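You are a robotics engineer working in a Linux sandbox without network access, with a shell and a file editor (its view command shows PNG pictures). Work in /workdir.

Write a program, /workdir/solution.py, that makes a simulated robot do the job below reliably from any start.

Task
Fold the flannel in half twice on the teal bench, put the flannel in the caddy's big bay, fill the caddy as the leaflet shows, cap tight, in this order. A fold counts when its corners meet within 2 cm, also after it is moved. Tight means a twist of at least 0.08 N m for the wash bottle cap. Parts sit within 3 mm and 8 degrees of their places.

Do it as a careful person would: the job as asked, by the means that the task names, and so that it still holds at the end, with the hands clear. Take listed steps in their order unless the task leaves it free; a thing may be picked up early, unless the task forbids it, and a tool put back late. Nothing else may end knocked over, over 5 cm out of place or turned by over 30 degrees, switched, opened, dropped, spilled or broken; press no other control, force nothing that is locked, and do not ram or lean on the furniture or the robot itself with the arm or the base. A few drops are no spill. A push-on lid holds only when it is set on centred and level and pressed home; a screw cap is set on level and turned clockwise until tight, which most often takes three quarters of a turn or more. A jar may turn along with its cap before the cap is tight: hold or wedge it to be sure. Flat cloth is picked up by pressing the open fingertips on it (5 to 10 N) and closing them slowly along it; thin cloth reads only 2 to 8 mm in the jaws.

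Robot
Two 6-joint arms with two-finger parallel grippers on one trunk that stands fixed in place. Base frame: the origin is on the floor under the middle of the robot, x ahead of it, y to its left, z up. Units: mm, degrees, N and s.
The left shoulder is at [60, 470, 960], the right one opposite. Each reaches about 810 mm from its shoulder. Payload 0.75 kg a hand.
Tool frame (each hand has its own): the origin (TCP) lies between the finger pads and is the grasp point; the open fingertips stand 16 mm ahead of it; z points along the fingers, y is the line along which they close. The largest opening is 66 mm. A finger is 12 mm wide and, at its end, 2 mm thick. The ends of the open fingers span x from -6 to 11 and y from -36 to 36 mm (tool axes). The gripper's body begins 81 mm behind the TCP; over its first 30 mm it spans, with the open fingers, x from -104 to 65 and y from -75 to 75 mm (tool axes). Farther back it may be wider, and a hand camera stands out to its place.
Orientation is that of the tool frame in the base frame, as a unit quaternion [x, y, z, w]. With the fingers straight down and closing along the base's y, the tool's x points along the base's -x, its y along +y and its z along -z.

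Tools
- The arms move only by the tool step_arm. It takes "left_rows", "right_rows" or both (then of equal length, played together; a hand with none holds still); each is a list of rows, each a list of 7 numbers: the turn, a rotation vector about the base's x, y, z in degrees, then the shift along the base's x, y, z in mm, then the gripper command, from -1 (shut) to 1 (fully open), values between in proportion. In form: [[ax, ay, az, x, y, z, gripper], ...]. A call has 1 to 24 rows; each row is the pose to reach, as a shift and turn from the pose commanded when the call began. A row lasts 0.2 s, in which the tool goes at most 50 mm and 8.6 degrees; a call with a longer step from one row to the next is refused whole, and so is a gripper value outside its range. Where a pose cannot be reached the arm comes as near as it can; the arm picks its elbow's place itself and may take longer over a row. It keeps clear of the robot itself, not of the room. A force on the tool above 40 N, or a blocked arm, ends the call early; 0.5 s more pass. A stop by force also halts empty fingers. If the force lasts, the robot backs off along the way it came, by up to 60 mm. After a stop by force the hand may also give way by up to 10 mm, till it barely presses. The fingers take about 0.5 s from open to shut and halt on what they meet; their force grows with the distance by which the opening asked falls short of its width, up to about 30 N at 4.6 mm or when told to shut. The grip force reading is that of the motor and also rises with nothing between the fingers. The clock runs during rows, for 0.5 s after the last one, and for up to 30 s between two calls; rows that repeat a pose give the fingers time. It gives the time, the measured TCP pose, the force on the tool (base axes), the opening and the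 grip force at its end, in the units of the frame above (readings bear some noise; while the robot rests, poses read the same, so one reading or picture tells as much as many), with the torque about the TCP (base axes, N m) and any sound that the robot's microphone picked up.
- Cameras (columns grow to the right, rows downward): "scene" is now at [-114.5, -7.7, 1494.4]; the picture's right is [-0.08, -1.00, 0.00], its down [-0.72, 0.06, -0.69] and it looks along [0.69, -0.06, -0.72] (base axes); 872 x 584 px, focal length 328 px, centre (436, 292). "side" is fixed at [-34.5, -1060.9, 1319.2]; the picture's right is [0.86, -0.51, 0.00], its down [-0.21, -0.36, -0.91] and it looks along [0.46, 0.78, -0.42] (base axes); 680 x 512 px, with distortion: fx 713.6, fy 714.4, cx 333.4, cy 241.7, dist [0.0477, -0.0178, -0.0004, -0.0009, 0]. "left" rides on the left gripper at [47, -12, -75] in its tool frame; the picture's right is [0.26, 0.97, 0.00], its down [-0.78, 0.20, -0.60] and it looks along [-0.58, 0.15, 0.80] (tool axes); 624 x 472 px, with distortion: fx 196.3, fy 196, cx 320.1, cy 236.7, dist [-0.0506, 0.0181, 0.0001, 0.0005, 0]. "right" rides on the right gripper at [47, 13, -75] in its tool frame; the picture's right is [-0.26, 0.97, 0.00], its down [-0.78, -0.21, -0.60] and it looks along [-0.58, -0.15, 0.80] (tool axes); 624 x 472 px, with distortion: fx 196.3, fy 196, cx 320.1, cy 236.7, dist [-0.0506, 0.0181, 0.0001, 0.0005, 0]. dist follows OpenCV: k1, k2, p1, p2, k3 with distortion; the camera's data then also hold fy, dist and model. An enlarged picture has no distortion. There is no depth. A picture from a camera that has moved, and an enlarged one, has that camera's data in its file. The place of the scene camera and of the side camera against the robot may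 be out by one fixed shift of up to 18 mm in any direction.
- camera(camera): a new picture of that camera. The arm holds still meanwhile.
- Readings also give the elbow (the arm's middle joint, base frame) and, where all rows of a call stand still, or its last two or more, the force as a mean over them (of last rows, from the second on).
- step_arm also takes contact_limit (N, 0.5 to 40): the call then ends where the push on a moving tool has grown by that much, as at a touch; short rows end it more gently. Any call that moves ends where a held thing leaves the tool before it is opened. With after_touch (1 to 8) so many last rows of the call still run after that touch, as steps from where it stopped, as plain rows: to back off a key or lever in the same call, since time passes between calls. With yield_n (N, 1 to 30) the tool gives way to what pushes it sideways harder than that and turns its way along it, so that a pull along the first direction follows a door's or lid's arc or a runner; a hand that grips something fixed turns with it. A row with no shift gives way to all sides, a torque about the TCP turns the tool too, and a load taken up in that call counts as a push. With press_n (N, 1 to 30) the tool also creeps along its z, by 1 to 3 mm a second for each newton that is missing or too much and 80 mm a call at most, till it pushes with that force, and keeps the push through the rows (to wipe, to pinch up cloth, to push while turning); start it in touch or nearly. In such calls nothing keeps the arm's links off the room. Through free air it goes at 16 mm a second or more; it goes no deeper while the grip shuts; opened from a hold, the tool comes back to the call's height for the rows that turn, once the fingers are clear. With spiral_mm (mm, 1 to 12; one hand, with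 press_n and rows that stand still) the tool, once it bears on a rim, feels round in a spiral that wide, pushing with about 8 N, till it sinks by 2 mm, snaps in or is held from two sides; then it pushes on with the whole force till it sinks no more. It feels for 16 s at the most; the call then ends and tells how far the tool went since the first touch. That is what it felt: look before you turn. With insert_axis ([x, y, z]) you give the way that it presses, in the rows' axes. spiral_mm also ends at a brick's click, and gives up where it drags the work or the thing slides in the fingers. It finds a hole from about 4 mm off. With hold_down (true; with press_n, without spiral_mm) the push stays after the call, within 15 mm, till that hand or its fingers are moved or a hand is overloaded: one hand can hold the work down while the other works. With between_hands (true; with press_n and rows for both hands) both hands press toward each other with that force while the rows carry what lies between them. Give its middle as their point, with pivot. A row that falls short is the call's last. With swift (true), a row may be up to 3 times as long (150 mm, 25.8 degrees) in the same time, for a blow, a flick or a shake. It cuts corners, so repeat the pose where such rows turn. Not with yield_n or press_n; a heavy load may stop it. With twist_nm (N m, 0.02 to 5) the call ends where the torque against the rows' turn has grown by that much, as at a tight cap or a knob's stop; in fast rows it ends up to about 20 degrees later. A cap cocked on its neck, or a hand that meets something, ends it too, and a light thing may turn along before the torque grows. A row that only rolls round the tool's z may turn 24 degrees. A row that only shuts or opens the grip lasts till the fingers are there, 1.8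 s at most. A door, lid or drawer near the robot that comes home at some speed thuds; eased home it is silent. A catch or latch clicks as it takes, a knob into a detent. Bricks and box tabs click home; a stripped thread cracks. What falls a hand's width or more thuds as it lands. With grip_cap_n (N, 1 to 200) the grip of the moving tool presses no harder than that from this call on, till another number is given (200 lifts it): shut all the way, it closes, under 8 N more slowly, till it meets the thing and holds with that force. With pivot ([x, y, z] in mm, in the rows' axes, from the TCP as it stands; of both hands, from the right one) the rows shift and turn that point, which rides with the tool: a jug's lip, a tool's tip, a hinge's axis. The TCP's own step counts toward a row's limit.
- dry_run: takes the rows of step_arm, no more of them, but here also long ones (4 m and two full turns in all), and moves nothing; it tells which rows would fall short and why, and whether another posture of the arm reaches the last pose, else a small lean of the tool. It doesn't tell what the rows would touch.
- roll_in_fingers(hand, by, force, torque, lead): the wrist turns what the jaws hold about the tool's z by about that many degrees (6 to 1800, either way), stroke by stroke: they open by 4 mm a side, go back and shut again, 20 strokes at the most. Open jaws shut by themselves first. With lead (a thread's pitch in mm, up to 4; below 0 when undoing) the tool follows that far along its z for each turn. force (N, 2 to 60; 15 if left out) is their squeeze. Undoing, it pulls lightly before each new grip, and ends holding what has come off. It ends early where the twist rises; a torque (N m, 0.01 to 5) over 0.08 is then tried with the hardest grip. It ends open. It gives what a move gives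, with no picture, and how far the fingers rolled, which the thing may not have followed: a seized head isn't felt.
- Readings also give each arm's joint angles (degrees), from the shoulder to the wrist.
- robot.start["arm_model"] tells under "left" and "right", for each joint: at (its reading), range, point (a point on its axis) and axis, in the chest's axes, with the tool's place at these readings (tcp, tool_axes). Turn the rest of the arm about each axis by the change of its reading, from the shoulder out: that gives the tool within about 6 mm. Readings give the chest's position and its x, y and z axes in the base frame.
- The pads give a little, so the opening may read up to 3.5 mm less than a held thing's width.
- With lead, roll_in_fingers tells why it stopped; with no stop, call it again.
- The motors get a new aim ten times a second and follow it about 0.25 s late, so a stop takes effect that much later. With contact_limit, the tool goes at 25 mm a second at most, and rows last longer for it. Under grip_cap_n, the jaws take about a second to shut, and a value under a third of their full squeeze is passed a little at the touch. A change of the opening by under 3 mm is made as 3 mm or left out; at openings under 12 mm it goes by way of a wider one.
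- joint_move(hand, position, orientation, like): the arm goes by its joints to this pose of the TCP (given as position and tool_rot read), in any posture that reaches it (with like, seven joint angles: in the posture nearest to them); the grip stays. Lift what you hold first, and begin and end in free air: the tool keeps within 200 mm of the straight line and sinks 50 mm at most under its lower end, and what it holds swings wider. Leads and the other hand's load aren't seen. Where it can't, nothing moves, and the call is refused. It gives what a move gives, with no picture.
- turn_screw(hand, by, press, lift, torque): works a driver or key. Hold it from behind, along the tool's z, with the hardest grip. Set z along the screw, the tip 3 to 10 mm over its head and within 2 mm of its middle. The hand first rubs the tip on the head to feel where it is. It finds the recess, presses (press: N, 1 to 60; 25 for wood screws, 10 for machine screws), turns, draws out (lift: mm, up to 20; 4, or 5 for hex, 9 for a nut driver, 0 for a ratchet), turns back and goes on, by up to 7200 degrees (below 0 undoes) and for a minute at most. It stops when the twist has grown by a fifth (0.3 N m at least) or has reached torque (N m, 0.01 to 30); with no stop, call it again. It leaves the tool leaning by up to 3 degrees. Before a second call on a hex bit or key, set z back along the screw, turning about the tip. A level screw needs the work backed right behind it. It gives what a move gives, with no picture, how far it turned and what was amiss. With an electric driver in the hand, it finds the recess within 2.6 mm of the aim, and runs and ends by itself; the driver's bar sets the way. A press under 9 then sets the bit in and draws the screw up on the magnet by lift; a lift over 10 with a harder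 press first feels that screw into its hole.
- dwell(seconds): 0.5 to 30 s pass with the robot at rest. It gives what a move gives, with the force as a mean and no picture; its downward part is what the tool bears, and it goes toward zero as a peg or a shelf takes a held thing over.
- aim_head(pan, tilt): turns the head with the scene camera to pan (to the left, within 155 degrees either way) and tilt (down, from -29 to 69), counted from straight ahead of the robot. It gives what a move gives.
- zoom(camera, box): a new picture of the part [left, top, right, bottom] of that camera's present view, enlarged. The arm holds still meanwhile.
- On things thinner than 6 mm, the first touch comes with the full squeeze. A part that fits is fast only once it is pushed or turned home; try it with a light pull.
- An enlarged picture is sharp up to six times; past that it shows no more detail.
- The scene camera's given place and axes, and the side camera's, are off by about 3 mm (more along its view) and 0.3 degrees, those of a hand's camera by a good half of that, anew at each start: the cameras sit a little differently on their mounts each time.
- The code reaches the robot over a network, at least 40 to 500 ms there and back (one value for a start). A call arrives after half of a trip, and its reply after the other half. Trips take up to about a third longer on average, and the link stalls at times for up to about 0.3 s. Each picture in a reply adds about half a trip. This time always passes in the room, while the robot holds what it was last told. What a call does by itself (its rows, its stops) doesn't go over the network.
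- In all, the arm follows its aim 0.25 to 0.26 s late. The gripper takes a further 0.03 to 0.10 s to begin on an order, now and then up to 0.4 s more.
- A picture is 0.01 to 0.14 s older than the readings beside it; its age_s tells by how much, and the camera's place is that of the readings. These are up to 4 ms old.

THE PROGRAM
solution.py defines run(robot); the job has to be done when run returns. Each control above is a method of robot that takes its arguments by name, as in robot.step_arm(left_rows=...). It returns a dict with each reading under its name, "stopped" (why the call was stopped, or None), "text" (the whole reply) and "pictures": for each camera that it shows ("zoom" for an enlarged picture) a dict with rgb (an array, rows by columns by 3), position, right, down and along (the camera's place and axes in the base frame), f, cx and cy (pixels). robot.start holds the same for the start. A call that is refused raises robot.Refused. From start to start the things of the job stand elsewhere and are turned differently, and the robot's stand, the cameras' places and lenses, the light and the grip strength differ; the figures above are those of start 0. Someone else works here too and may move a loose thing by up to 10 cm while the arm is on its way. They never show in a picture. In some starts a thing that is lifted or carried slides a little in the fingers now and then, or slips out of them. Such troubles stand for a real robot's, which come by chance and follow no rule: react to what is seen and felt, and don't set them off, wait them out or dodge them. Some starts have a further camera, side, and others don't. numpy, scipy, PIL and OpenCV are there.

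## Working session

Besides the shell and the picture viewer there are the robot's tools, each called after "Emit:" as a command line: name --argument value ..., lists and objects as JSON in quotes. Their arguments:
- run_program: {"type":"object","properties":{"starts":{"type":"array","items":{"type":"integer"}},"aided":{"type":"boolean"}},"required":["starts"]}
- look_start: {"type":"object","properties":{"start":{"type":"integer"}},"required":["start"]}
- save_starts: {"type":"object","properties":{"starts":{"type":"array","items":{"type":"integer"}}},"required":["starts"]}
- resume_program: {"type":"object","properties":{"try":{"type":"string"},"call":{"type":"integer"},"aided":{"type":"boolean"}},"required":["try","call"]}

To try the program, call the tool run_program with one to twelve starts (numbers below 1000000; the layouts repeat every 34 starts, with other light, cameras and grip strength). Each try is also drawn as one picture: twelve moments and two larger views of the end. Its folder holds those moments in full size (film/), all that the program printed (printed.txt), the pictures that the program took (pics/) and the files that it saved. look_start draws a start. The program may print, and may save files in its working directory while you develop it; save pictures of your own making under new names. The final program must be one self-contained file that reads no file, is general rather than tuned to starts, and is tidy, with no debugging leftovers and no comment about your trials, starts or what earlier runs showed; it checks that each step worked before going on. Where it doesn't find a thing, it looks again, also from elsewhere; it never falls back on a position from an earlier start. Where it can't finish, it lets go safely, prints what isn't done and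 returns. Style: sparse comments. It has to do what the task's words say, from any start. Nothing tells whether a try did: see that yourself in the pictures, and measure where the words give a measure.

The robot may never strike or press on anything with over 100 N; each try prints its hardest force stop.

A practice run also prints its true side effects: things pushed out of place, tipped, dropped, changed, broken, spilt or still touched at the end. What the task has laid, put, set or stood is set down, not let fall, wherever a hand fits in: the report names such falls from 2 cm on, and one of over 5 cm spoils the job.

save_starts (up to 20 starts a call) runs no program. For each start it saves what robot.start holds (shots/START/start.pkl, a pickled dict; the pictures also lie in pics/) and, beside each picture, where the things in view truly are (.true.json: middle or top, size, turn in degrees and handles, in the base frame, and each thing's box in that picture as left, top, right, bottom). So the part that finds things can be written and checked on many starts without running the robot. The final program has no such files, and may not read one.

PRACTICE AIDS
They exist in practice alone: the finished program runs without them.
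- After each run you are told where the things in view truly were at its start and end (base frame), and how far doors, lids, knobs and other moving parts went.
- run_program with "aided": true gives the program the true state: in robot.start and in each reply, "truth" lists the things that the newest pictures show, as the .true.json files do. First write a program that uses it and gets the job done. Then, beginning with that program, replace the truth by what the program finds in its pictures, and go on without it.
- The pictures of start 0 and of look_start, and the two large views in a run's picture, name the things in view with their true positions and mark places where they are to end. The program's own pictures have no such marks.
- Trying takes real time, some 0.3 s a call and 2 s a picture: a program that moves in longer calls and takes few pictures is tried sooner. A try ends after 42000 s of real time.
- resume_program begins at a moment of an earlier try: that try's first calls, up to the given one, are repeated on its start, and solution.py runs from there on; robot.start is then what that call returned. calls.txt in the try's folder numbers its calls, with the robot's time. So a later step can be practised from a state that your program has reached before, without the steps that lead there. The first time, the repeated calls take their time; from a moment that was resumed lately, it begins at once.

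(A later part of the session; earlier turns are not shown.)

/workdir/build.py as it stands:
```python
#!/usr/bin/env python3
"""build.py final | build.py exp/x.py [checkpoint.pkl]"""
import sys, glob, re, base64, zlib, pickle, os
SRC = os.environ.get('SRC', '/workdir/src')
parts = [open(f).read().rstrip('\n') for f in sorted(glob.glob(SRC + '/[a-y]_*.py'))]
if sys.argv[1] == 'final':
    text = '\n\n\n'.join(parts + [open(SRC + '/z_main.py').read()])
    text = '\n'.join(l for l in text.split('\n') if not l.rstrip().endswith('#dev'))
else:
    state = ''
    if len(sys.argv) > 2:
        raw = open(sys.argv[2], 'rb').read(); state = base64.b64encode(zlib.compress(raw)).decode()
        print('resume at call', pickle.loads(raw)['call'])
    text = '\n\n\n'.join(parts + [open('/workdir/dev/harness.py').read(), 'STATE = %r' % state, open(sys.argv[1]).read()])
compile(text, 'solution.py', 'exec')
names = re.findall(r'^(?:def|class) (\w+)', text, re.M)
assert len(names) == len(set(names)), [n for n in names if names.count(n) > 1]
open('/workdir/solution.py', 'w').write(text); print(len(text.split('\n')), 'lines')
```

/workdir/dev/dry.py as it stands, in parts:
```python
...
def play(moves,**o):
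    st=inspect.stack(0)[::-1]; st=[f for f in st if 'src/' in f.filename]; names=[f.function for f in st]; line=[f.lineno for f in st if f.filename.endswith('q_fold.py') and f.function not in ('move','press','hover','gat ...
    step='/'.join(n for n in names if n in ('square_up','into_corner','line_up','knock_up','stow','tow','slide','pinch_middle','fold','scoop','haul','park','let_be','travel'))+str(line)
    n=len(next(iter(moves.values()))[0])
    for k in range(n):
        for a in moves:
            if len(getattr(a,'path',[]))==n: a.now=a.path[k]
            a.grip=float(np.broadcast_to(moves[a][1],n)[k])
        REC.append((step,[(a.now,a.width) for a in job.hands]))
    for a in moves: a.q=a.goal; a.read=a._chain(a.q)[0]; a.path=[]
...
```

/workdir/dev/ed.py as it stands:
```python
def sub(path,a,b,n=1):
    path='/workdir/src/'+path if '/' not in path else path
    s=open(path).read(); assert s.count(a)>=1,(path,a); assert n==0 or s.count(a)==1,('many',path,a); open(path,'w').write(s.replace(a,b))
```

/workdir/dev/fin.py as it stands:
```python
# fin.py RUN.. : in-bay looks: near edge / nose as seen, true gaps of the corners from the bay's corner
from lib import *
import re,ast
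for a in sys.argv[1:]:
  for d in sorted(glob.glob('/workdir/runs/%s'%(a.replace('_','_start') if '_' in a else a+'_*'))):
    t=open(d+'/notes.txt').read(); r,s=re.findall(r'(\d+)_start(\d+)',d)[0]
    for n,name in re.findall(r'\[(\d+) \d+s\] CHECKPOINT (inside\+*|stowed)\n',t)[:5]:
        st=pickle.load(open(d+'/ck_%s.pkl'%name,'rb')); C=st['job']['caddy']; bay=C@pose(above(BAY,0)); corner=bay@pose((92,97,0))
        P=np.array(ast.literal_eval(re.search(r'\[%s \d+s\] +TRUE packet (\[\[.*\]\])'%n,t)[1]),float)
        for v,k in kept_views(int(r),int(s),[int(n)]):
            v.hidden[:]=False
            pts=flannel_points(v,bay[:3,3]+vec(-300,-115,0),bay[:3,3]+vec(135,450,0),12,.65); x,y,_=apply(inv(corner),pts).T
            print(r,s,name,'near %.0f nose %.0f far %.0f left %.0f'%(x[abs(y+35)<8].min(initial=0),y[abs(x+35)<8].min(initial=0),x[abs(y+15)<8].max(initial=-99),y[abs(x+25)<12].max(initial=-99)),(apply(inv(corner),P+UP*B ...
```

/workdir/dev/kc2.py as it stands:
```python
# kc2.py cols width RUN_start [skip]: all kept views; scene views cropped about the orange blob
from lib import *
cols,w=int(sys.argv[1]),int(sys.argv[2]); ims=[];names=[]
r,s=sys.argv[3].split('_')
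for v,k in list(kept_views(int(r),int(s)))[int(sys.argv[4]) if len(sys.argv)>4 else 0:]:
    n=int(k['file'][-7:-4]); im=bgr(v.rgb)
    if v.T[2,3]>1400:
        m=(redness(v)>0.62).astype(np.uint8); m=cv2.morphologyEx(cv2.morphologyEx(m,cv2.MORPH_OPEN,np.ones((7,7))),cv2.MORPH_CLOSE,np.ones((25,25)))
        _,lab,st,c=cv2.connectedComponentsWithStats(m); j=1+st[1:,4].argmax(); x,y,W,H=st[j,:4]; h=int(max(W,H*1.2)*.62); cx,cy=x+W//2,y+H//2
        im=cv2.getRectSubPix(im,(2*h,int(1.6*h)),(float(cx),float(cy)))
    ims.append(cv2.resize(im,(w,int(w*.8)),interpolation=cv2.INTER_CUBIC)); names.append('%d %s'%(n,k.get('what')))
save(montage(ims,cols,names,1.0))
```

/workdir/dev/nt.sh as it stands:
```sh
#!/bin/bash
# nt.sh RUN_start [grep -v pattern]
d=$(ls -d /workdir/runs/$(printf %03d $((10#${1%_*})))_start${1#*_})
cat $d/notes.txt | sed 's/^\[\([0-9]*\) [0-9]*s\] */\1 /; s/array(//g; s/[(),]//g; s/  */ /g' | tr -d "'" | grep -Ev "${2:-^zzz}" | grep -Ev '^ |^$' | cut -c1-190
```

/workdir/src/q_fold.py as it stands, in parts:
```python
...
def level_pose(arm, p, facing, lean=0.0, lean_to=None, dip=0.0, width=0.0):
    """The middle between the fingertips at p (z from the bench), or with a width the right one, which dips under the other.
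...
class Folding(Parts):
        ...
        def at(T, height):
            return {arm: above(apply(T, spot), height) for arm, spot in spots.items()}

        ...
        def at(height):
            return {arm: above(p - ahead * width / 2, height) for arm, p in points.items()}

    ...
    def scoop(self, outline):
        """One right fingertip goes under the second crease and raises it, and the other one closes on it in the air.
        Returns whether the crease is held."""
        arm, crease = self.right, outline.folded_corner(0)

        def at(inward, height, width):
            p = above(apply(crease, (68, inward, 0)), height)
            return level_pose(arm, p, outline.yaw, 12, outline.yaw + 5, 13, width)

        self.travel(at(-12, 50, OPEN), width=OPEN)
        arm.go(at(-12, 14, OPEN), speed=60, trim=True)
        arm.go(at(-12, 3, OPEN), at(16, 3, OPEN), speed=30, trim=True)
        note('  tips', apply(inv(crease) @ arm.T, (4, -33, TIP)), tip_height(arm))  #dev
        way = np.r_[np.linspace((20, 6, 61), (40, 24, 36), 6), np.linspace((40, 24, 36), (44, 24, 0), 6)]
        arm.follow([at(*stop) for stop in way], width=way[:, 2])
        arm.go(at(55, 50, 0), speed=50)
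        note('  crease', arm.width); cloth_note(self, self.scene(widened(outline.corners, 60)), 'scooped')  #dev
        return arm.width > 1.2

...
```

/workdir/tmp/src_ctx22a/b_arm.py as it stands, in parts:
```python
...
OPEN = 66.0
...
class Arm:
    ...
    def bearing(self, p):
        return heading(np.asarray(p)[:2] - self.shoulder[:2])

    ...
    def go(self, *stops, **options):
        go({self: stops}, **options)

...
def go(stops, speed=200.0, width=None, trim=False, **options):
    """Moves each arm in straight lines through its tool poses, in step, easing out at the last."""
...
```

Emit:
run_program --starts '[0,7,9,27,14,15,6,16,5,2]' --aided true

```text
start 0: the program ran to its end; ended at 469 s after 222 calls; force stops 0; side effects: none; picture: runs/168_start0/film.png
truly, at the start (base frame, mm): flannel middle [431.0, 273.0, 741.0], its own corners [[231.0, 368.0, 741.0], [333.0, 84.0, 741.0], [621.0, 180.0, 741.0], [519.0, 465.0, 743.0]], 100% lying open; teal bench top [570.0, 80.0, 740.0], turned -90.0 degrees; caddy's big bay top [501.0, -70.0, 748.0], turned -90.0 degrees; velvet record brush middle [349.0, -418.0, 758.0], turned -81.0 degrees; record wash bottle middle [443.0, -451.0, 780.0], turned 168.0 degrees; record weight middle [442.0, -272.0, 758.0], turned -60.0 degrees; spindle adapter middle [570.0, -318.0, 749.0], turned 134.0 degrees; spindle adapter middle [652.0, -247.0, 749.0], turned -53.0 degrees; stylus brush middle [673.0, -386.0, 760.0], turned -169.0 degrees; wash bottle cap middle [291.0, -245.0, 749.0], turned -62.0 degrees; record care caddy middle [435.0, -70.0, 761.0], turned -90.0 degrees
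truly, at the end (base frame, mm): flannel middle [524.0, -30.0, 755.0], its own corners [[593.0, 24.0, 749.0], [591.0, 26.0, 754.0], [586.0, 25.0, 751.0], [593.0, 26.0, 749.0]], 24% lying open; teal bench top [570.0, 80.0, 740.0], turned -90.0 degrees; caddy's big bay top [501.0, -70.0, 748.0], turned -90.0 degrees; velvet record brush middle [349.0, -418.0, 758.0], turned -81.0 degrees; record wash bottle middle [443.0, -451.0, 780.0], turned 168.0 degrees; record weight middle [442.0, -272.0, 758.0], turned -60.0 degrees; spindle adapter middle [570.0, -318.0, 749.0], turned 134.0 degrees; spindle adapter middle [652.0, -247.0, 749.0], turned -53.0 degrees; stylus brush middle [673.0, -386.0, 760.0], turned -169.0 degrees; wash bottle cap middle [291.0, -245.0, 749.0], turned -62.0 degrees; brush stand middle [545.0, -235.0, 749.0], turned 180.0 degrees

start 7: the program ran to its end; ended at 449 s after 222 calls; force stops 0; side effects: none; picture: runs/168_start7/film.png
truly, at the start (base frame, mm): flannel middle [402.0, 266.0, 741.0], its own corners [[246.0, 423.0, 741.0], [245.0, 121.0, 741.0], [549.0, 115.0, 741.0], [549.0, 417.0, 743.0]], 100% lying open; teal bench top [520.0, 80.0, 740.0], turned -90.0 degrees; caddy's big bay top [451.0, -70.0, 748.0], turned -90.0 degrees; velvet record brush middle [242.0, -269.0, 758.0], turned -115.0 degrees; record wash bottle middle [383.0, -223.0, 780.0], turned -107.0 degrees; record weight middle [517.0, -308.0, 758.0], turned -141.0 degrees; spindle adapter middle [575.0, -392.0, 749.0], turned -51.0 degrees; spindle adapter middle [320.0, -273.0, 749.0], turned -163.0 degrees; stylus brush middle [401.0, -404.0, 760.0], turned 43.0 degrees; wash bottle cap middle [670.0, -215.0, 749.0],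 turned -3.0 degrees; brush stand middle [495.0, -235.0, 749.0], turned 180.0 degrees; record care caddy middle [385.0, -70.0, 761.0], turned -90.0 degrees
truly, at the end (base frame, mm): flannel middle [472.0, -33.0, 755.0], its own corners [[543.0, 24.0, 749.0], [540.0, 26.0, 753.0], [539.0, 26.0, 751.0], [541.0, 24.0, 751.0]], 23% lying open; teal bench top [520.0, 80.0, 740.0], turned -90.0 degrees; caddy's big bay top [451.0, -70.0, 748.0], turned -90.0 degrees; velvet record brush middle [242.0, -269.0, 758.0], turned -115.0 degrees; record wash bottle middle [383.0, -223.0, 780.0], turned -107.0 degrees; record weight middle [517.0, -308.0, 758.0], turned -141.0 degrees; spindle adapter middle [575.0, -392.0, 749.0], turned -51.0 degrees; spindle adapter middle [320.0, -273.0, 749.0], turned -163.0 degrees; stylus brush middle [401.0, -404.0, 760.0], turned 43.0 degrees; wash bottle cap middle [670.0, -215.0, 749.0], turned -3.0 degrees; brush stand middle [495.0, -235.0, 749.0], turned 180.0 degrees

start 9: the program ran to its end; ended at 495 s after 223 calls; force stops 0; side effects: none; picture: runs/168_start9/film.png
truly, at the start (base frame, mm): flannel middle [475.0, 216.0, 741.0], its own corners [[327.0, 381.0, 741.0], [310.0, 80.0, 741.0], [613.0, 57.0, 741.0], [630.0, 358.0, 743.0]], 100% lying open; teal bench top [570.0, 30.0, 740.0], turned -90.0 degrees; caddy's big bay top [501.0, -120.0, 748.0], turned -90.0 degrees; velvet record brush middle [295.0, -314.0, 758.0], turned -89.0 degrees; record wash bottle middle [475.0, -273.0, 780.0], turned -32.0 degrees; record weight middle [428.0, -413.0, 758.0], turned -83.0 degrees; spindle adapter middle [529.0, -392.0, 749.0], turned 111.0 degrees; spindle adapter middle [599.0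, -304.0, 749.0], turned 91.0 degrees; stylus brush middle [384.0, -315.0, 760.0], turned -133.0 degrees; wash bottle cap middle [245.0, -268.0, 749.0], turned -85.0 degrees; brush stand middle [545.0, -285.0, 749.0], turned 180.0 degrees; record care caddy middle [435.0, -120.0, 761.0], turned -90.0 degrees
truly, at the end (base frame, mm): flannel middle [523.0, -82.0, 757.0], its own corners [[593.0, -24.0, 749.0], [593.0, -24.0, 752.0], [593.0, -25.0, 751.0], [588.0, -24.0, 750.0]], 22% lying open; teal bench top [570.0, 30.0, 740.0], turned -90.0 degrees; caddy's big bay top [501.0, -120.0, 748.0], turned -90.0 degrees; velvet record brush middle [295.0, -314.0, 758.0], turned -89.0 degrees; record wash bottle middle [475.0, -273.0, 780.0], turned -32.0 degrees; record weight middle [428.0, -413.0, 758.0], turned -83.0 degrees; spindle adapter middle [529.0, -392.0, 749.0], turned 111.0 degrees; spindle adapter middle [599.0, -304.0, 749.0], turned 91.0 degrees; stylus brush middle [384.0, -315.0, 760.0], turned -133.0 degrees; wash bottle cap middle [245.0, -268.0, 749.0], turned -85.0 degrees; brush stand middle [545.0, -285.0, 749.0], turned 180.0 degrees; record care caddy middle [435.0, -120.0, 761.0], turned -90.0 degrees

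start 27: the program ran to its end; ended at 432 s after 216 calls; force stops 0; side effects: none; picture: runs/168_start27/film.png
truly, at the start (base frame, mm): flannel middle [488.0, 252.0, 741.0], its own corners [[309.0, 382.0, 741.0], [356.0, 84.0, 741.0], [657.0, 126.0, 741.0], [610.0, 424.0, 743.0]], 100% lying open; teal bench top [620.0, 30.0, 740.0], turned -90.0 degrees; caddy's big bay top [551.0, -120.0, 748.0], turned -90.0 degrees; velvet record brush middle [384.0, -271.0, 758.0], turned -175.0 degrees; record wash bottle middle [451.0, -457.0, 780.0], turned -30.0 degrees; record weight middle [529.0, -315.0, 758.0], turned 73.0 degrees; spindle adapter middle [420.0, -376.0, 749.0], turned -77.0 degrees; spindle adapter middle [613.0, -378.0, 749.0], turned 67.0 degrees; stylus brush middle [509.0, -414.0, 760.0], turned -134.0 degrees; wash bottle cap middle [321.0, -330.0, 749.0], turned -169.0 degrees; record care caddy middle [485.0, -120.0, 761.0], turned -90.0 degrees; brush stand middle [595.0, -285.0, 749.0], turned 180.0 degrees
truly, at the end (base frame, mm): flannel middle [571.0, -85.0, 755.0], its own corners [[643.0, -25.0, 752.0], [634.0, -24.0, 751.0], [634.0, -25.0, 749.0], [637.0, -26.0, 749.0]], 25% lying open; teal bench top [620.0, 30.0, 740.0], turned -90.0 degrees; caddy's big bay top [551.0, -120.0, 748.0], turned -90.0 degrees; velvet record brush middle [384.0, -271.0, 758.0], turned -175.0 degrees; record wash bottle middle [451.0, -457.0, 780.0], turned -30.0 degrees; record weight middle [529.0, -315.0, 758.0], turned 73.0 degrees; spindle adapter middle [420.0, -376.0, 749.0], turned -77.0 degrees; spindle adapter middle [613.0, -378.0, 749.0], turned 67.0 degrees; stylus brush middle [509.0, -414.0, 760.0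], turned -134.0 degrees; wash bottle cap middle [321.0, -330.0, 749.0], turned -169.0 degrees; brush stand middle [595.0, -285.0, 749.0], turned 180.0 degrees

start 14: the program ran to its end; ended at 595 s after 237 calls; force stops 0; side effects: none; picture: runs/168_start14/film.png
truly, at the start (base frame, mm): flannel middle [460.0, 183.0, 741.0], its own corners [[253.0, 264.0, 741.0], [375.0, -12.0, 741.0], [655.0, 105.0, 744.0], [534.0, 381.0, 743.0]], 100% lying open; teal bench top [570.0, -20.0, 740.0], turned -90.0 degrees; caddy's big bay top [501.0, -170.0, 748.0], turned -90.0 degrees; velvet record brush middle [311.0, -475.0, 758.0], turned -177.0 degrees; record wash bottle middle [419.0, -541.0, 780.0], turned 42.0 degrees; record weight middle [484.0, -365.0, 758.0], turned -95.0 degrees; spindle adapter middle [546.0, -468.0, 749.0], turned 155.0 degrees; spindle adapter middle [284.0, -338.0, 749.0], turned -162.0 degrees; stylus brush middle [744.0, -343.0, 760.0], turned -31.0 degrees; wash bottle cap middle [661.0, -367.0, 749.0], turned 115.0 degrees; record care caddy middle [435.0, -170.0, 761.0], turned -90.0 degrees; brush stand middle [545.0, -335.0, 749.0], turned -180.0 degrees
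truly, at the end (base frame, mm): flannel middle [525.0, -127.0, 758.0], its own corners [[593.0, -76.0, 749.0], [593.0, -74.0, 751.0], [593.0, -74.0, 749.0], [582.0, -74.0, 749.0]], 22% lying open; teal bench top [570.0, -20.0, 740.0], turned -90.0 degrees; caddy's big bay top [502.0, -170.0, 748.0], turned -90.0 degrees; velvet record brush middle [311.0, -475.0, 758.0], turned -177.0 degrees; record wash bottle middle [419.0, -541.0, 780.0], turned 42.0 degrees; record weight middle [484.0, -365.0, 758.0], turned -95.0 degrees; spindle adapter middle [546.0, -468.0, 749.0], turned 155.0 degrees; spindle adapter middle [284.0, -338.0, 749.0], turned -162.0 degrees; stylus brush middle [744.0, -343.0, 760.0], turned -31.0 degrees; wash bottle cap middle [661.0, -367.0, 749.0], turned 115.0 degrees; brush stand middle [545.0, -335.0, 749.0], turned -180.0 degrees; record care caddy middle [435.0, -170.0, 761.0], turned -90.0 degrees

start 15: the program ran to its end; ended at 1101 s after 523 calls; force stops 0; side effects: none; picture: runs/168_start15/film.png
truly, at the start (base frame, mm): flannel middle [414.0, 344.0, 741.0], its own corners [[254.0, 497.0, 741.0], [261.0, 195.0, 741.0], [565.0, 197.0, 741.0], [557.0, 499.0, 743.0]], 100% lying open; teal bench top [570.0, 130.0, 740.0], turned -90.0 degrees; caddy's big bay top [501.0, -20.0, 748.0], turned -90.0 degrees; velvet record brush middle [275.0, -199.0, 758.0], turned -90.0 degrees; record wash bottle middle [458.0, -365.0, 780.0], turned -154.0 degrees; record weight middle [426.0, -211.0, 758.0], turned -7.0 degrees; spindle adapter middle [407.0, -293.0, 749.0], turned -106.0 degrees; spindle adapter middle [500.0, -294.0, 749.0], turned 142.0 degrees; stylus brush middle [687.0, -267.0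, 760.0], turned -93.0 degrees; wash bottle cap middle [323.0, -340.0, 749.0], turned 97.0 degrees; record care caddy middle [435.0, -20.0, 761.0], turned -90.0 degrees; brush stand middle [545.0, -185.0, 749.0], turned 180.0 degrees; leaflet middle [761.0, 34.0, 873.0], turned -85.0 degrees
truly, at the end (base frame, mm): flannel middle [529.0, 23.0, 758.0], its own corners [[593.0, 75.0, 749.0], [585.0, 81.0, 765.0], [581.0, 76.0, 751.0], [584.0, 74.0, 749.0]], 22% lying open; teal bench top [570.0, 130.0, 740.0], turned -90.0 degrees; caddy's big bay top [502.0, -20.0, 748.0], turned -90.0 degrees; velvet record brush middle [275.0, -199.0, 758.0], turned -90.0 degrees; record wash bottle middle [458.0, -365.0, 780.0], turned -154.0 degrees; record weight middle [426.0, -211.0, 758.0], turned -7.0 degrees; spindle adapter middle [407.0, -293.0, 749.0], turned -106.0 degrees; spindle adapter middle [500.0, -294.0, 749.0], turned 142.0 degrees; stylus brush middle [687.0, -267.0, 760.0], turned -93.0 degrees; wash bottle cap middle [323.0, -340.0, 749.0], turned 97.0 degrees; brush stand middle [545.0, -185.0, 749.0], turned 180.0 degrees

start 6: the program ran to its end; ended at 538 s after 226 calls; force stops 0; side effects: none; picture: runs/168_start6/film.png
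truly, at the start (base frame, mm): flannel middle [492.0, 287.0, 741.0], its own corners [[321.0, 427.0, 741.0], [351.0, 127.0, 741.0], [654.0, 151.0, 741.0], [623.0, 452.0, 743.0]], 100% lying open; teal bench top [620.0, 80.0, 740.0], turned -90.0 degrees; caddy's big bay top [551.0, -70.0, 748.0], turned -90.0 degrees; velvet record brush middle [372.0, -266.0, 758.0], turned 72.0 degrees; record wash bottle middle [409.0, -362.0, 780.0], turned -19.0 degrees; record weight middle [497.0, -355.0, 758.0], turned 144.0 degrees; spindle adapter middle [519.0, -226.0, 749.0], turned -63.0 degrees; spindle adapter middle [686.0, -356.0, 749.0], turned -48.0 degrees; stylus brush middle [657.0, -205.0, 760.0], turned -172.0 degrees; wash bottle cap middle [499.0, -288.0, 749.0], turned -121.0 degrees; record care caddy middle [485.0, -70.0, 761.0], turned -90.0 degrees; brush stand middle [595.0, -235.0, 749.0], turned 180.0 degrees
truly, at the end (base frame, mm): flannel middle [572.0, -23.0, 757.0], its own corners [[643.0, 26.0, 750.0], [636.0, 26.0, 749.0], [635.0, 25.0, 749.0], [627.0, 23.0, 763.0]], 22% lying open; teal bench top [620.0, 80.0, 740.0], turned -90.0 degrees; caddy's big bay top [551.0, -70.0, 748.0], turned -90.0 degrees; velvet record brush middle [372.0, -266.0, 758.0], turned 72.0 degrees; record wash bottle middle [409.0, -362.0, 780.0], turned -19.0 degrees; record weight middle [497.0, -355.0, 758.0], turned 144.0 degrees; spindle adapter middle [519.0, -226.0, 749.0], turned -63.0 degrees; spindle adapter middle [686.0, -356.0, 749.0], turned -48.0 degrees; stylus brush middle [657.0, -205.0, 760.0], turned -172.0 degrees; wash bottle cap middle [499.0, -288.0, 749.0], turned -121.0 degrees; brush stand middle [595.0, -235.0, 749.0], turned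 180.0 degrees

start 16: the program ran to its end; ended at 475 s after 209 calls; force stops 0; side effects: none; picture: runs/168_start16/film.png
truly, at the start (base frame, mm): flannel middle [510.0, 160.0, 741.0], its own corners [[378.0, 339.0, 741.0], [333.0, 40.0, 741.0], [633.0, -12.0, 741.0], [678.0, 287.0, 743.0]], 100% lying open; teal bench top [620.0, -20.0, 740.0], turned -90.0 degrees; caddy's big bay top [551.0, -170.0, 748.0], turned -90.0 degrees; velvet record brush middle [442.0, -346.0, 758.0], turned -96.0 degrees; record wash bottle middle [411.0, -506.0, 780.0], turned -2.0 degrees; record weight middle [733.0, -388.0, 758.0], turned -33.0 degrees; spindle adapter middle [727.0, -311.0, 749.0], turned -153.0 degrees; spindle adapter middle [557.0, -454.0, 749.0], turned 125.0 degrees; stylus brush middle [323.0, -355.0, 760.0], turned 175.0 degrees; wash bottle cap middle [648.0, -427.0, 749.0], turned 108.0 degrees; record care caddy middle [485.0, -170.0, 761.0], turned -90.0 degrees; brush stand middle [595.0, -335.0, 749.0], turned -180.0 degrees
truly, at the end (base frame, mm): flannel middle [577.0, -146.0, 754.0], its own corners [[643.0, -80.0, 749.0], [642.0, -74.0, 751.0], [643.0, -74.0, 749.0], [643.0, -96.0, 751.0]], 25% lying open; teal bench top [620.0, -20.0, 740.0], turned -90.0 degrees; caddy's big bay top [552.0, -170.0, 748.0], turned -90.0 degrees; velvet record brush middle [442.0, -346.0, 758.0], turned -96.0 degrees; record wash bottle middle [411.0, -506.0, 780.0], turned -2.0 degrees; record weight middle [733.0, -388.0, 758.0], turned -33.0 degrees; spindle adapter middle [727.0, -311.0, 749.0], turned -153.0 degrees; spindle adapter middle [557.0, -454.0, 749.0], turned 125.0 degrees; stylus brush middle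 [323.0, -355.0, 760.0], turned 175.0 degrees; wash bottle cap middle [648.0, -427.0, 749.0], turned 108.0 degrees; brush stand middle [595.0, -335.0, 749.0], turned -180.0 degrees; record care caddy middle [485.0, -170.0, 761.0], turned -90.0 degrees

start 5: the program ran to its end; ended at 445 s after 214 calls; force stops 0; side effects: none; picture: runs/168_start5/film.png
truly, at the start (base frame, mm): flannel middle [511.0, 173.0, 741.0], its own corners [[325.0, 294.0, 741.0], [388.0, -1.0, 741.0], [686.0, 56.0, 741.0], [624.0, 352.0, 743.0]], 100% lying open; teal bench top [670.0, -20.0, 740.0], turned -90.0 degrees; caddy's big bay top [601.0, -170.0, 748.0], turned -90.0 degrees; velvet record brush middle [376.0, -417.0, 758.0], turned 109.0 degrees; record wash bottle middle [774.0, -379.0, 780.0], turned -127.0 degrees; record weight middle [617.0, -405.0, 758.0], turned -59.0 degrees; spindle adapter middle [705.0, -390.0, 749.0], turned -115.0 degrees; spindle adapter middle [484.0, -492.0, 749.0], turned -58.0 degrees; stylus brush middle [503.0, -429.0, 760.0], turned -48.0 degrees; wash bottle cap middle [541.0, -359.0, 749.0], turned -131.0 degrees; record care caddy middle [535.0, -170.0, 761.0], turned -90.0 degrees
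truly, at the end (base frame, mm): flannel middle [624.0, -134.0, 756.0], its own corners [[693.0, -75.0, 749.0], [687.0, -74.0, 759.0], [687.0, -74.0, 757.0], [687.0, -74.0, 749.0]], 24% lying open; teal bench top [670.0, -20.0, 740.0], turned -90.0 degrees; caddy's big bay top [602.0, -170.0, 748.0], turned -90.0 degrees; velvet record brush middle [376.0, -417.0, 758.0], turned 109.0 degrees; record wash bottle middle [774.0, -379.0, 780.0], turned -127.0 degrees; record weight middle [617.0, -405.0, 758.0], turned -59.0 degrees; spindle adapter middle [705.0, -390.0, 749.0], turned -115.0 degrees; spindle adapter middle [484.0, -492.0, 749.0], turned -58.0 degrees; stylus brush middle [503.0, -429.0, 760.0], turned -48.0 degrees; wash bottle cap middle [541.0, -359.0, 749.0], turned -131.0 degrees; brush stand middle [645.0, -335.0, 749.0], turned -180.0 degrees; record care caddy middle [535.0, -170.0, 761.0], turned -90.0 degrees

start 2: the program ran to its end; ended at 456 s after 218 calls; force stops 0; side effects: none; picture: runs/168_start2/film.png
truly, at the start (base frame, mm): flannel middle [479.0, 171.0, 741.0], its own corners [[301.0, 303.0, 741.0], [347.0, 6.0, 741.0], [647.0, 44.0, 741.0], [602.0, 343.0, 743.0]], 100% lying open; teal bench top [570.0, 30.0, 740.0], turned -90.0 degrees; caddy's big bay top [501.0, -120.0, 748.0], turned -90.0 degrees; velvet record brush middle [469.0, -365.0, 758.0], turned 143.0 degrees; record wash bottle middle [564.0, -380.0, 780.0], turned 85.0 degrees; record weight middle [645.0, -340.0, 758.0], turned 82.0 degrees; spindle adapter middle [305.0, -300.0, 749.0], turned -61.0 degrees; spindle adapter middle [351.0, -424.0, 749.0], turned -62.0 degrees; stylus brush middle [466.0, -280.0, 760.0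], turned -121.0 degrees; wash bottle cap middle [417.0, -254.0, 749.0], turned 8.0 degrees; record care caddy middle [435.0, -120.0, 761.0], turned -90.0 degrees; brush stand middle [545.0, -285.0, 749.0], turned 180.0 degrees
truly, at the end (base frame, mm): flannel middle [522.0, -84.0, 756.0], its own corners [[593.0, -26.0, 749.0], [592.0, -29.0, 756.0], [581.0, -24.0, 749.0], [588.0, -24.0, 753.0]], 24% lying open; teal bench top [570.0, 30.0, 740.0], turned -90.0 degrees; caddy's big bay top [501.0, -120.0, 748.0], turned -90.0 degrees; velvet record brush middle [469.0, -365.0, 758.0], turned 143.0 degrees; record wash bottle middle [564.0, -380.0, 780.0], turned 85.0 degrees; record weight middle [645.0, -340.0, 758.0], turned 82.0 degrees; spindle adapter middle [305.0, -300.0, 749.0], turned -61.0 degrees; spindle adapter middle [351.0, -424.0, 749.0], turned -62.0 degrees; stylus brush middle [466.0, -280.0, 760.0], turned -121.0 degrees; wash bottle cap middle [417.0, -254.0, 749.0], turned 8.0 degrees; brush stand middle [545.0, -285.0, 749.0], turned 180.0 degrees
```

```bash
cd /workdir/dev; python3 pk.py 168; python3 fin.py 168
```

```text
168_start0 fAB11DC5max303 fAB11DC5max305 fAB22DC3max32  STOPPED stop
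  114 q0 y90 166x158 14,17 19,26 18,23 t21 m32 s 
  131 q0 y176 182x152 13,16 18,25 18,23 t21 m31 s  K(171,-52,-170)
  150 q0 y-168 171x145 1,2 3,12 3,9 t32 m12 s  squared 120.
  151 q0 y-168 171x145 1,2 3,12 3,9 t32 m12 s 
  169 q0 y116 154x157 13,5 16,12 10,9 t23 m20 s 
  186 q0 y33 148x153 13,5 15,12 9,8 t21 m19 s  X
  201 q0 y12 153x155 9,6 9,14 7,12 t32 m17 s  K(150,-148,-186)
  211 q0 y-0 170x130 1,5 2,14 3,12 t37 m14 s  K(125,-151,-125)
  222 q0 y-0 165x131 2,0 1,7 2,2 t37 m7 s  stowed [142.
168_start14 fAB10DC3max304 fAB10DC2max304 fAB24DC4max24 
  135 q0 y90 150x164 14,19 20,4 18,7 t28 m24 s 
  155 q0 y172 160x152 11,21 18,6 18,11 t29 m24 s  K(158,-51,-164)
  174 q0 y-173 159x148 6,12 1,-7 4,-2 t29 m20 s  squared 132.
  175 q0 y-173 159x148 6,12 1,-7 4,-2 t29 m20 s 
  193 q0 y112 149x160 14,15 12,-4 15,-3 t28 m20 s 
  210 q0 y34 159x148 13,15 11,-4 14,-3 t28 m20 s  X
  226 q0 y11 161x162 12,15 4,0 5,1 t28 m19 s  K(156,-144,-188)
  237 q0 y-0 175x122 2,11 2,0 2,0 t43 m11 s  stowed [145.
168_start15 fAB12DC6max307 fAB12DC6max307 fAB13DC8max307 fAB17DC9max25  STOPPED stop
  120 q0 y88 151x161 6,15 18,18 12,13 t27 m25 s 
  138 q0 y-179 172x155 7,15 19,16 13,13 t23 m25 s  K(167,-43,-187)
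  158 q0 y-175 173x130 1,4 2,5 2,4 t30 m7 s  squared 116.
  159 q0 y-174 173x131 1,4 2,5 2,4 t30 m7 s 
  178 q0 y112 157x157 9,10 18,10 14,8 t22 m21 s 
  198 q0 y38 148x156 7,9 16,7 11,6 t21 m17 s  X
  211 q0 y35 150x156 9,9 17,7 13,7 t20 m19 s 
  230 q0 y31 150x155 9,10 18,9 15,7 t20 m20 s  X
  243 q0 y29 151x154 9,10 18,8 15,8 t20 m20 s 
  261 q0 y29 150x155 9,9 17,9 15,8 t20 m19 s  X
  274 q0 y28 151x155 9,10 18,10 15,9 t21 m20 s 
  292 q0 y31 149x157 9,10 18,9 15,9 t21 m20 s  X
  305 q0 y29 150x156 10,10 19,10 16,10 t20 m22 s  TROUBLE Trac
  306 q0 y29 150x155 10,10 19,10 16,10 t20 m22 s 
  326 q0 y29 149x157 9,10 18,10 15,9 t20 m20 s  X
  339 q0 y27 150x156 9,10 19,11 16,9 t21 m22 s 
  357 q0 y29 150x157 9,11 19,10 16,10 t22 m22 s  X
  370 q0 y27 149x156 9,10 18,10 13,9 t20 m21 s 
  388 q0 y31 149x157 9,10 19,10 14,8 t20 m21 s  X
  401 q0 y29 149x156 9,10 18,9 14,8 t19 m20 s 
  419 q0 y30 147x158 10,11 19,10 14,9 t19 m21 s  X
  432 q0 y28 149x158 10,10 19,10 15,9 t19 m22 s  TROUBLE Trac
  433 q0 y28 149x157 10,10 19,10 15,9 t19 m22 s 
  453 q0 y29 148x158 9,11 19,10 14,9 t20 m22 s  X
  466 q0 y27 149x157 9,10 18,10 14,8 t19 m21 s 
  484 q0 y29 149x158 10,9 19,10 15,9 t19 m22 s  X
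  501 q0 y7 145x168 5,14 7,17 -21,9 t45 m34 s  K(161,-164,-164)
  511 q0 y5 172x139 1,12 2,16 -10,13 t49 m18 s  K(136,-153,-137)
  523 q0 y3 163x133 0,9 2,12 6,8 t56 m19 s  stowed [140.
168_start16 fAB11DC6max307 fAB11DC8max308 fAB19DC8max36  STOPPED stop
  101 q0 y93 155x165 7,18 33,15 32,7 t36 m36 s 
  119 q0 y173 164x161 6,18 35,16 35,9 t24 m39 s  K(163,-23,-175)
  138 q0 y-175 166x138 1,3 8,-10 9,-12 t36 m17 s  squared 122.
  139 q0 y-174 166x138 1,3 8,-10 9,-12 t36 m17 s 
  157 q0 y110 154x162 4,9 33,8 31,7 t27 m34 s 
  174 q0 y40 149x163 4,7 30,3 29,2 t29 m30 s  X
  189 q0 y2 161x159 -17,2 8,-3 5,-4 t35 m25 s  K(157,-170,-186)
  199 q0 y1 174x135 -3,3 1,-2 2,-3 t37 m9 s  K(122,-147,-123)
  209 q0 y3 163x146 -16,1 6,0 6,1 t30 m22 s  stowed [138.
168_start2 fAB10DC5max306 fAB11DC6max305 fAB16DC6max33  STOPPED stop STOPPED stop
  117 q0 y93 165x163 10,12 27,19 22,22 t25 m33 s 
  134 q0 y176 171x156 9,13 27,20 22,23 t24 m33 s  K(168,-40,-172)
  153 q0 y-177 171x134 5,7 6,10 7,12 t29 m14 s  squared 129.
  154 q0 y-177 171x134 5,7 6,10 7,12 t29 m14 s 
  172 q0 y111 156x160 10,4 29,9 27,10 t23 m31 s 
  189 q0 y37 148x162 9,3 29,5 26,6 t22 m29 s  X
  205 q0 y5 151x167 8,6 19,15 -5,5 t43 m30 s  K(164,-158,-171)
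  218 q0 y2 162x137 2,5 2,12 -3,1 t42 m14 s  stowed [146.
168_start27 fAB11DC4max305 fAB11DC5max306 fAB18DC8max32 
  112 q0 y89 167x161 9,16 24,20 18,26 t31 m32 s 
  130 q0 y168 175x156 6,18 23,30 18,34 t34 m38 s  K(166,-17,-162)
  152 q0 y-171 160x133 -6,6 7,10 7,15 t32 m24 s  squared 116.
  153 q0 y-171 161x133 -6,6 7,10 7,15 t32 m24 s 
  171 q0 y117 155x165 10,11 31,19 26,18 t37 m36 s 
  190 q0 y40 158x160 10,10 31,15 26,16 t30 m35 s  X
  206 q0 y-0 158x156 9,13 14,17 13,17 t36 m22 s  K(147,-165,-157)
  216 q0 y0 164x133 -1,6 0,9 1,9 t35 m9 s  stowed [143.
168_start5 fAB11DC4max306 fAB11DC6max305 fAB18DC8max32  STOPPED stop
  113 q0 y91 163x166 13,13 23,17 21,24 t27 m32 s 
  133 q0 y174 163x153 12,17 24,14 24,23 t27 m33 s  K(157,-11,-179)
  152 q0 y-171 162x138 -1,7 -1,1 1,6 t28 m7 s  squared 129.
  153 q0 y-171 161x138 -1,7 -1,1 1,6 t28 m7 s 
  170 q0 y114 153x156 13,14 14,7 14,8 t21 m19 s 
  187 q0 y38 148x165 13,12 14,5 14,4 t22 m17 s  X
  203 q0 y11 163x159 14,15 9,17 11,17 t28 m21 s  K(152,-155,-186)
  214 q0 y1 169x130 1,6 1,6 1,6 t37 m12 s  stowed [139.
168_start6 fAB11DC6max306 fAB11DC6max307 fAB21DC8max33  STOPPED stop
  114 q0 y93 155x160 14,15 29,15 26,9 t27 m33 s 
  131 q0 y175 166x158 13,15 29,17 28,12 t24 m33 s  K(165,-21,-180)
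  151 q0 y-172 168x140 2,4 3,1 3,1 t36 m5 s  squared 122.
  152 q0 y-172 168x140 2,4 3,1 3,1 t36 m5 s 
  170 q0 y114 156x163 13,6 32,10 31,9 t24 m33 s 
  189 q0 y37 149x164 13,7 31,6 30,5 t22 m31 s  X
  204 q0 y15 156x157 9,10 27,12 28,11 t36 m30 s  K(150,-143,-182)
  214 q0 y7 186x139 -2,20 1,16 2,15 t37 m24 s  K(147,-138,-146)
  226 q0 y0 169x120 -3,16 -1,8 0,7 t42 m21 s  stowed [146.
168_start7 fAB12DC4max305 fAB12DC4max306 fAB11DC4max305 fAB17DC5max28  STOPPED stop
  121 q0 y90 161x159 8,15 21,18 17,18 t24 m28 s 
  140 q0 y172 166x154 7,17 22,24 21,28 t23 m35 s  K(162,-91,-158)
  159 q0 y-170 160x141 7,-1 9,0 10,3 t27 m10 s  squared 120.
  160 q0 y-170 160x141 7,-1 9,0 10,3 t27 m10 s 
  177 q0 y111 149x159 7,2 19,4 19,3 t20 m19 s 
  195 q0 y36 147x160 7,2 16,2 15,0 t21 m16 s  X
  210 q0 y8 151x154 4,5 8,7 7,6 t27 m11 s  K(150,-154,-181)
  222 q0 y0 163x130 0,2 2,4 2,3 t35 m5 s  stowed [144.
168_start9 fAB9DC5max304 fAB10DC4max306 fAB14DC2max14  STOPPED stop
  121 q0 y93 149x165 5,13 13,3 12,2 t34 m14 s 
  140 q0 y172 161x153 5,12 14,3 12,3 t34 m14 s  K(158,-49,-170)
  160 q0 y-176 166x132 1,5 3,-2 3,2 t34 m7 s  squared 125.
  161 q0 y-177 168x131 1,5 3,-2 3,2 t34 m7 s 
  180 q0 y113 148x164 3,5 7,-1 8,-1 t36 m9 s 
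  197 q0 y37 149x159 4,5 7,-2 9,-3 t36 m10 s  X
  213 q0 y10 152x163 2,8 -3,1 -5,1 t46 m10 s  K(156,-142,-189)
  223 q0 y-2 166x131 0,5 -1,0 0,0 t46 m5 s  stowed [146.
168 0 inside near -176 nose -162 far -44 left -73 [[-41, -19, 0], [-50, -12, 2], [-58, -13, 2], [-55, -15, 3]]
168 0 inside+ near -152 nose -126 far 7 left 0 [[-6, -3, 0], [-11, -2, 0], [-20, -1, 1], [-18, 0, 2]]
168 0 stowed near -142 nose -126 far 18 left -0 [[-1, -2, 0], [-1, 0, 0], [-8, -1, 2], [-3, 0, 5]]
168 14 inside near -167 nose -165 far -25 left -15 [[-27, -20, 0], [-44, -11, 2], [-28, -16, 4], [-29, -15, 5]]
168 14 stowed near -145 nose -115 far 20 left -1 [[-1, -3, 0], [-12, -1, 0], [-1, -1, 0], [-1, -1, 2]]
168 15 inside near -184 nose -149 far -57 left -99 [[-63, 3, 20], [-77, 6, 24], [-81, 8, 25], [-70, -19, 8]]
168 15 inside+ near -162 nose -129 far 1 left -0 [[-16, -2, 0], [-28, -2, 0], [-32, -1, 1], [-28, -13, 7]]
168 15 stowed near -140 nose -125 far 16 left 3 [[-1, -2, 0], [-10, -3, 0], [-13, -1, 2], [-9, 4, 16]]
168 16 inside near -176 nose -184 far -99 left -33 [[-28, -43, 0], [-29, -60, 2], [-25, -35, 1], [-24, -38, 4]]
168 16 inside+ near -150 nose -120 far 20 left -1 [[-5, -3, 0], [-8, -6, 6], [-3, -2, 1], [-2, -1, 2]]
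168 16 stowed near -139 nose -138 far 10 left -1 [[0, -7, 0], [0, -23, 2], [0, -1, 0], [-1, -1, 2]]
168 2 inside near -173 nose -160 far -30 left 1 [[-26, -18, 0], [-33, -11, 4], [-43, 0, 17], [-31, -23, 4]]
168 2 stowed near -147 nose -130 far 5 left -0 [[0, -4, 0], [-5, -2, 4], [-12, -2, 0], [-1, -7, 7]]
168 27 inside near -167 nose -158 far -28 left -12 [[-15, -27, 0], [-28, -18, 0], [-32, -13, 0], [-32, -14, 2]]
168 27 stowed near -143 nose -126 far 13 left -1 [[-1, -2, 3], [-7, -3, 0], [-10, -2, 0], [-10, -1, 2]]
168 5 inside near -175 nose -164 far -20 left -12 [[-15, -23, 0], [-32, -12, 0], [-33, -17, 2], [-34, -15, 3]]
168 5 stowed near -139 nose -124 far 11 left -1 [[-1, -2, 0], [-7, -1, 0], [-7, -1, 8], [-7, -1, 10]]
168 6 inside near -182 nose -153 far -53 left -96 [[-41, -35, 0], [-53, -29, 2], [-59, -12, 0], [-59, -11, 3]]
168 6 inside+ near -150 nose -135 far 2 left 0 [[-9, -1, 0], [-29, -5, 12], [-25, -2, 0], [-24, -1, 2]]
168 6 stowed near -146 nose -120 far 24 left -10 [[0, -1, 1], [-16, -4, 14], [-8, -2, 0], [-7, -1, 0]]
168 7 inside near -178 nose -164 far -35 left -21 [[-31, -25, 0], [-36, -22, 2], [-39, -18, 2], [-38, -19, 4]]
168 7 stowed near -144 nose -122 far 5 left 0 [[-1, -3, 0], [-3, -3, 2], [-5, -1, 2], [-4, -1, 4]]
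168 9 inside near -163 nose -170 far -25 left -18 [[-22, -20, 0], [-30, -19, 2], [-23, -23, 3], [-22, -25, 4]]
168 9 stowed near -146 nose -125 far 5 left -1 [[0, -1, 0], [-5, -1, 1], [0, -2, 2], [0, -1, 3]]
```

```bash
cd /workdir/dev; for s in 0 7 9 27 14 15 6 16 5 2; do echo == $s; grep -E "  tips \[ ?-?[0-9]|crease" ../runs/168_start$s/notes.txt | cut -c1-110 | head -8; done; cat eh.sh; cat kc.py | head -40
```

```text
== 0
[189 402s]   tips [65.57 13.97  1.44] -0.52
[191 407s]   crease 3.20
== 7
[198 404s]   tips [68.06 16.4   3.76] 1.83
[200 408s]   crease 3.40
== 9
[200 446s]   tips [66.93 14.57  2.4 ] 1.21
[202 450s]   crease 3.20
== 27
[193 389s]   tips [69.23 15.55  2.45] 0.84
[195 393s]   crease 2.40
== 14
[213 536s]   tips [65.79 15.1   2.83] 1.65
[215 540s]   crease 3.70
== 15
[202 422s]   tips [67.93 15.24  7.32] 3.50
[204 426s]   crease 0.00
[234 490s]   tips [67.47 14.71  6.74] 2.61
[236 495s]   crease 0.00
[265 557s]   tips [69.34 13.32  7.13] 3.04
[267 562s]   crease 0.00
[296 624s]   tips [68.06 15.64  7.32] 3.15
[298 629s]   crease 0.00
== 6
[192 457s]   tips [67.02 15.37  4.74] 1.95
[194 461s]   crease 3.50
== 16
[177 399s]   tips [67.71 14.09  3.65] 2.46
[179 404s]   crease 3.20
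== 5
[190 396s]   tips [65.   16.8   1.37] 0.21
[192 400s]   crease 3.70
== 2
[192 408s]   tips [66.84 14.8   3.45] 2.28
[194 412s]   crease 2.00
# eh.sh RUN_start [cols w skip] : notes + crops of all views
./nt.sh $1 'follow|press|CHECK|END|^[0-9]+ packet' | cut -c1-150
python3 kc2.py ${2:-4} ${3:-380} $1 ${4:-1}
# kc.py cols width RUN_start:call,call ... : kept scene views cropped about the orange blob
from lib import *
cols,w=int(sys.argv[1]),int(sys.argv[2]); ims=[];names=[]
import re,ast
for a in sys.argv[3:]:
    rs,sel=a.split(':'); r,s=rs.split('_'); calls=[int(x) for x in sel.split(',')]
    T={int(m[1]):np.array(ast.literal_eval(m[2]),float) for m in re.finditer(r'\[(\d+) \d+s\] +TRUE \w+ (\[\[.*\]\])',open('/workdir/runs/%03d_start%s/notes.txt'%(int(r),s)).read())}
    for v,k in kept_views(int(r),int(s),calls):
        n=int(k['file'][-7:-4]); im=bgr(v.rgb)
        m=(redness(v)>0.62).astype(np.uint8); m=cv2.morphologyEx(cv2.morphologyEx(m,cv2.MORPH_OPEN,np.ones((7,7))),cv2.MORPH_CLOSE,np.ones((25,25)))
        _,lab,st,c=cv2.connectedComponentsWithStats(m); j=1+st[1:,4].argmax(); x,y,W,H=st[j,:4]; h=int(max(W,H*1.2)*.62); cx,cy=x+W//2,y+H//2
        ims.append(cv2.resize(cv2.getRectSubPix(im,(2*h,int(1.6*h)),(float(cx),float(cy))),(w,int(w*.8)),interpolation=cv2.INTER_CUBIC)); names.append(rs+' %d %s'%(n,k.get('what')))
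save(montage(ims,cols,names,1.0)); print(len(ims))
```

```bash
cd /workdir/dev; cat > /tmp/e.py <<'EOF'
from ed import sub
sub('q_fold.py', '''level_pose(arm, p, outline.yaw, 12, outline.yaw + 5, 13, width)''', '''level_pose(arm, p, outline.yaw, 10, arm.bearing(p), 11, width)''')
sub('q_fold.py', '''arm.go(at(-12, 3, OPEN), at(16, 3, OPEN), speed=30, trim=True)''', '''arm.go(at(-12, 1, OPEN), at(16, 1, OPEN), speed=30, trim=True)''')
sub('q_fold.py', '''np.linspace((20, 6, 61), (40, 24, 36), 6)''', '''np.linspace((20, 4, 61), (40, 24, 36), 6)''')
EOF
python3 - < /tmp/e.py; python3 dry.py 1 5 7; cd ..; cat exp/st.py; ./build.py exp/st.py runs/168_start15/ck_beside.pkl
```

```text
1 [435.0, -20.0]
     slide[117] {'Rcaddy': -2}
     stow/line_up/slide/travel[114] {'hh': 4}
     stow/line_up/slide[115] {'hh': 5}
     stow/line_up/slide[116] {'hh': 5}
     stow/line_up/slide[117] {'hh': 4}
     stow/scoop[344] {'Rcaddy': 2}
     stow/haul[359] {'Rcaddy': 2}
5 [535.0, -170.0]
7 [385.0, -70.0]
     stow/haul[359] {'Rcaddy': 2}
def experiment(job):
    job.do(job.steps()[2:3])
resume at call 198
2257 lines
```

Emit:
resume_program --try "168_start15" --call 198 --aided true

```text
start 15: the program ran to its end; ended at 536 s after 61 calls; force stops 0; side effects: none; picture: runs/169_start15/film.png
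truly, at the start (base frame, mm): flannel middle [414.0, 344.0, 741.0], its own corners [[254.0, 497.0, 741.0], [261.0, 195.0, 741.0], [565.0, 197.0, 741.0], [557.0, 499.0, 743.0]], 100% lying open; teal bench top [570.0, 130.0, 740.0], turned -90.0 degrees; caddy's big bay top [501.0, -20.0, 748.0], turned -90.0 degrees; velvet record brush middle [275.0, -199.0, 758.0], turned -90.0 degrees; record wash bottle middle [458.0, -365.0, 780.0], turned -154.0 degrees; record weight middle [426.0, -211.0, 758.0], turned -7.0 degrees; spindle adapter middle [407.0, -293.0, 749.0], turned -106.0 degrees; spindle adapter middle [500.0, -294.0, 749.0], turned 142.0 degrees; stylus brush middle [687.0, -267.0, 760.0], turned -93.0 degrees; wash bottle cap middle [323.0, -340.0, 749.0], turned 97.0 degrees; record care caddy middle [435.0, -20.0, 761.0], turned -90.0 degrees; brush stand middle [545.0, -185.0, 749.0], turned 180.0 degrees; leaflet middle [761.0, 34.0, 873.0], turned -85.0 degrees
truly, at the end (base frame, mm): flannel middle [521.0, 19.0, 755.0], its own corners [[593.0, 74.0, 749.0], [585.0, 76.0, 752.0], [583.0, 76.0, 749.0], [588.0, 74.0, 749.0]], 24% lying open; teal bench top [570.0, 130.0, 740.0], turned -90.0 degrees; caddy's big bay top [501.0, -20.0, 748.0], turned -90.0 degrees; velvet record brush middle [275.0, -199.0, 758.0], turned -90.0 degrees; record wash bottle middle [458.0, -365.0, 780.0], turned -154.0 degrees; record weight middle [426.0, -211.0, 758.0], turned -7.0 degrees; spindle adapter middle [407.0, -293.0, 749.0], turned -106.0 degrees; spindle adapter middle [500.0, -294.0, 749.0], turned 142.0 degrees; stylus brush middle [687.0, -267.0, 760.0], turned -93.0 degrees; wash bottle cap middle [323.0, -340.0, 749.0], turned 97.0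 degrees; brush stand middle [545.0, -185.0, 749.0], turned 180.0 degrees
```

```bash
cd /workdir/dev; python3 pk.py 169; grep -E "  tips \[ ?-?[0-9]|crease|STOP" ../runs/169_start15/notes.txt | cut -c1-110; python3 kc2.py 4 380 169_15 1
```

```text
169_start15 
  199 q0 y38 148x156 7,9 16,7 11,6 t21 m17 s  X
  212 q0 y36 150x155 8,9 17,8 13,7 t20 m19 s 
  232 q0 y31 150x154 8,10 18,9 14,8 t20 m20 s  X
  249 q0 y3 152x150 6,10 8,14 7,12 t31 m16 s  K(146,-164,-164)
  259 q0 y0 165x128 0,5 2,10 2,8 t38 m10 s  stowed [146.
[203 423s]   tips [69.6  10.84  5.09] 1.89
[205 427s]   crease 0.00
[236 490s]   tips [68.42 14.46  4.17] 1.33
[238 494s]   crease 2.60
```

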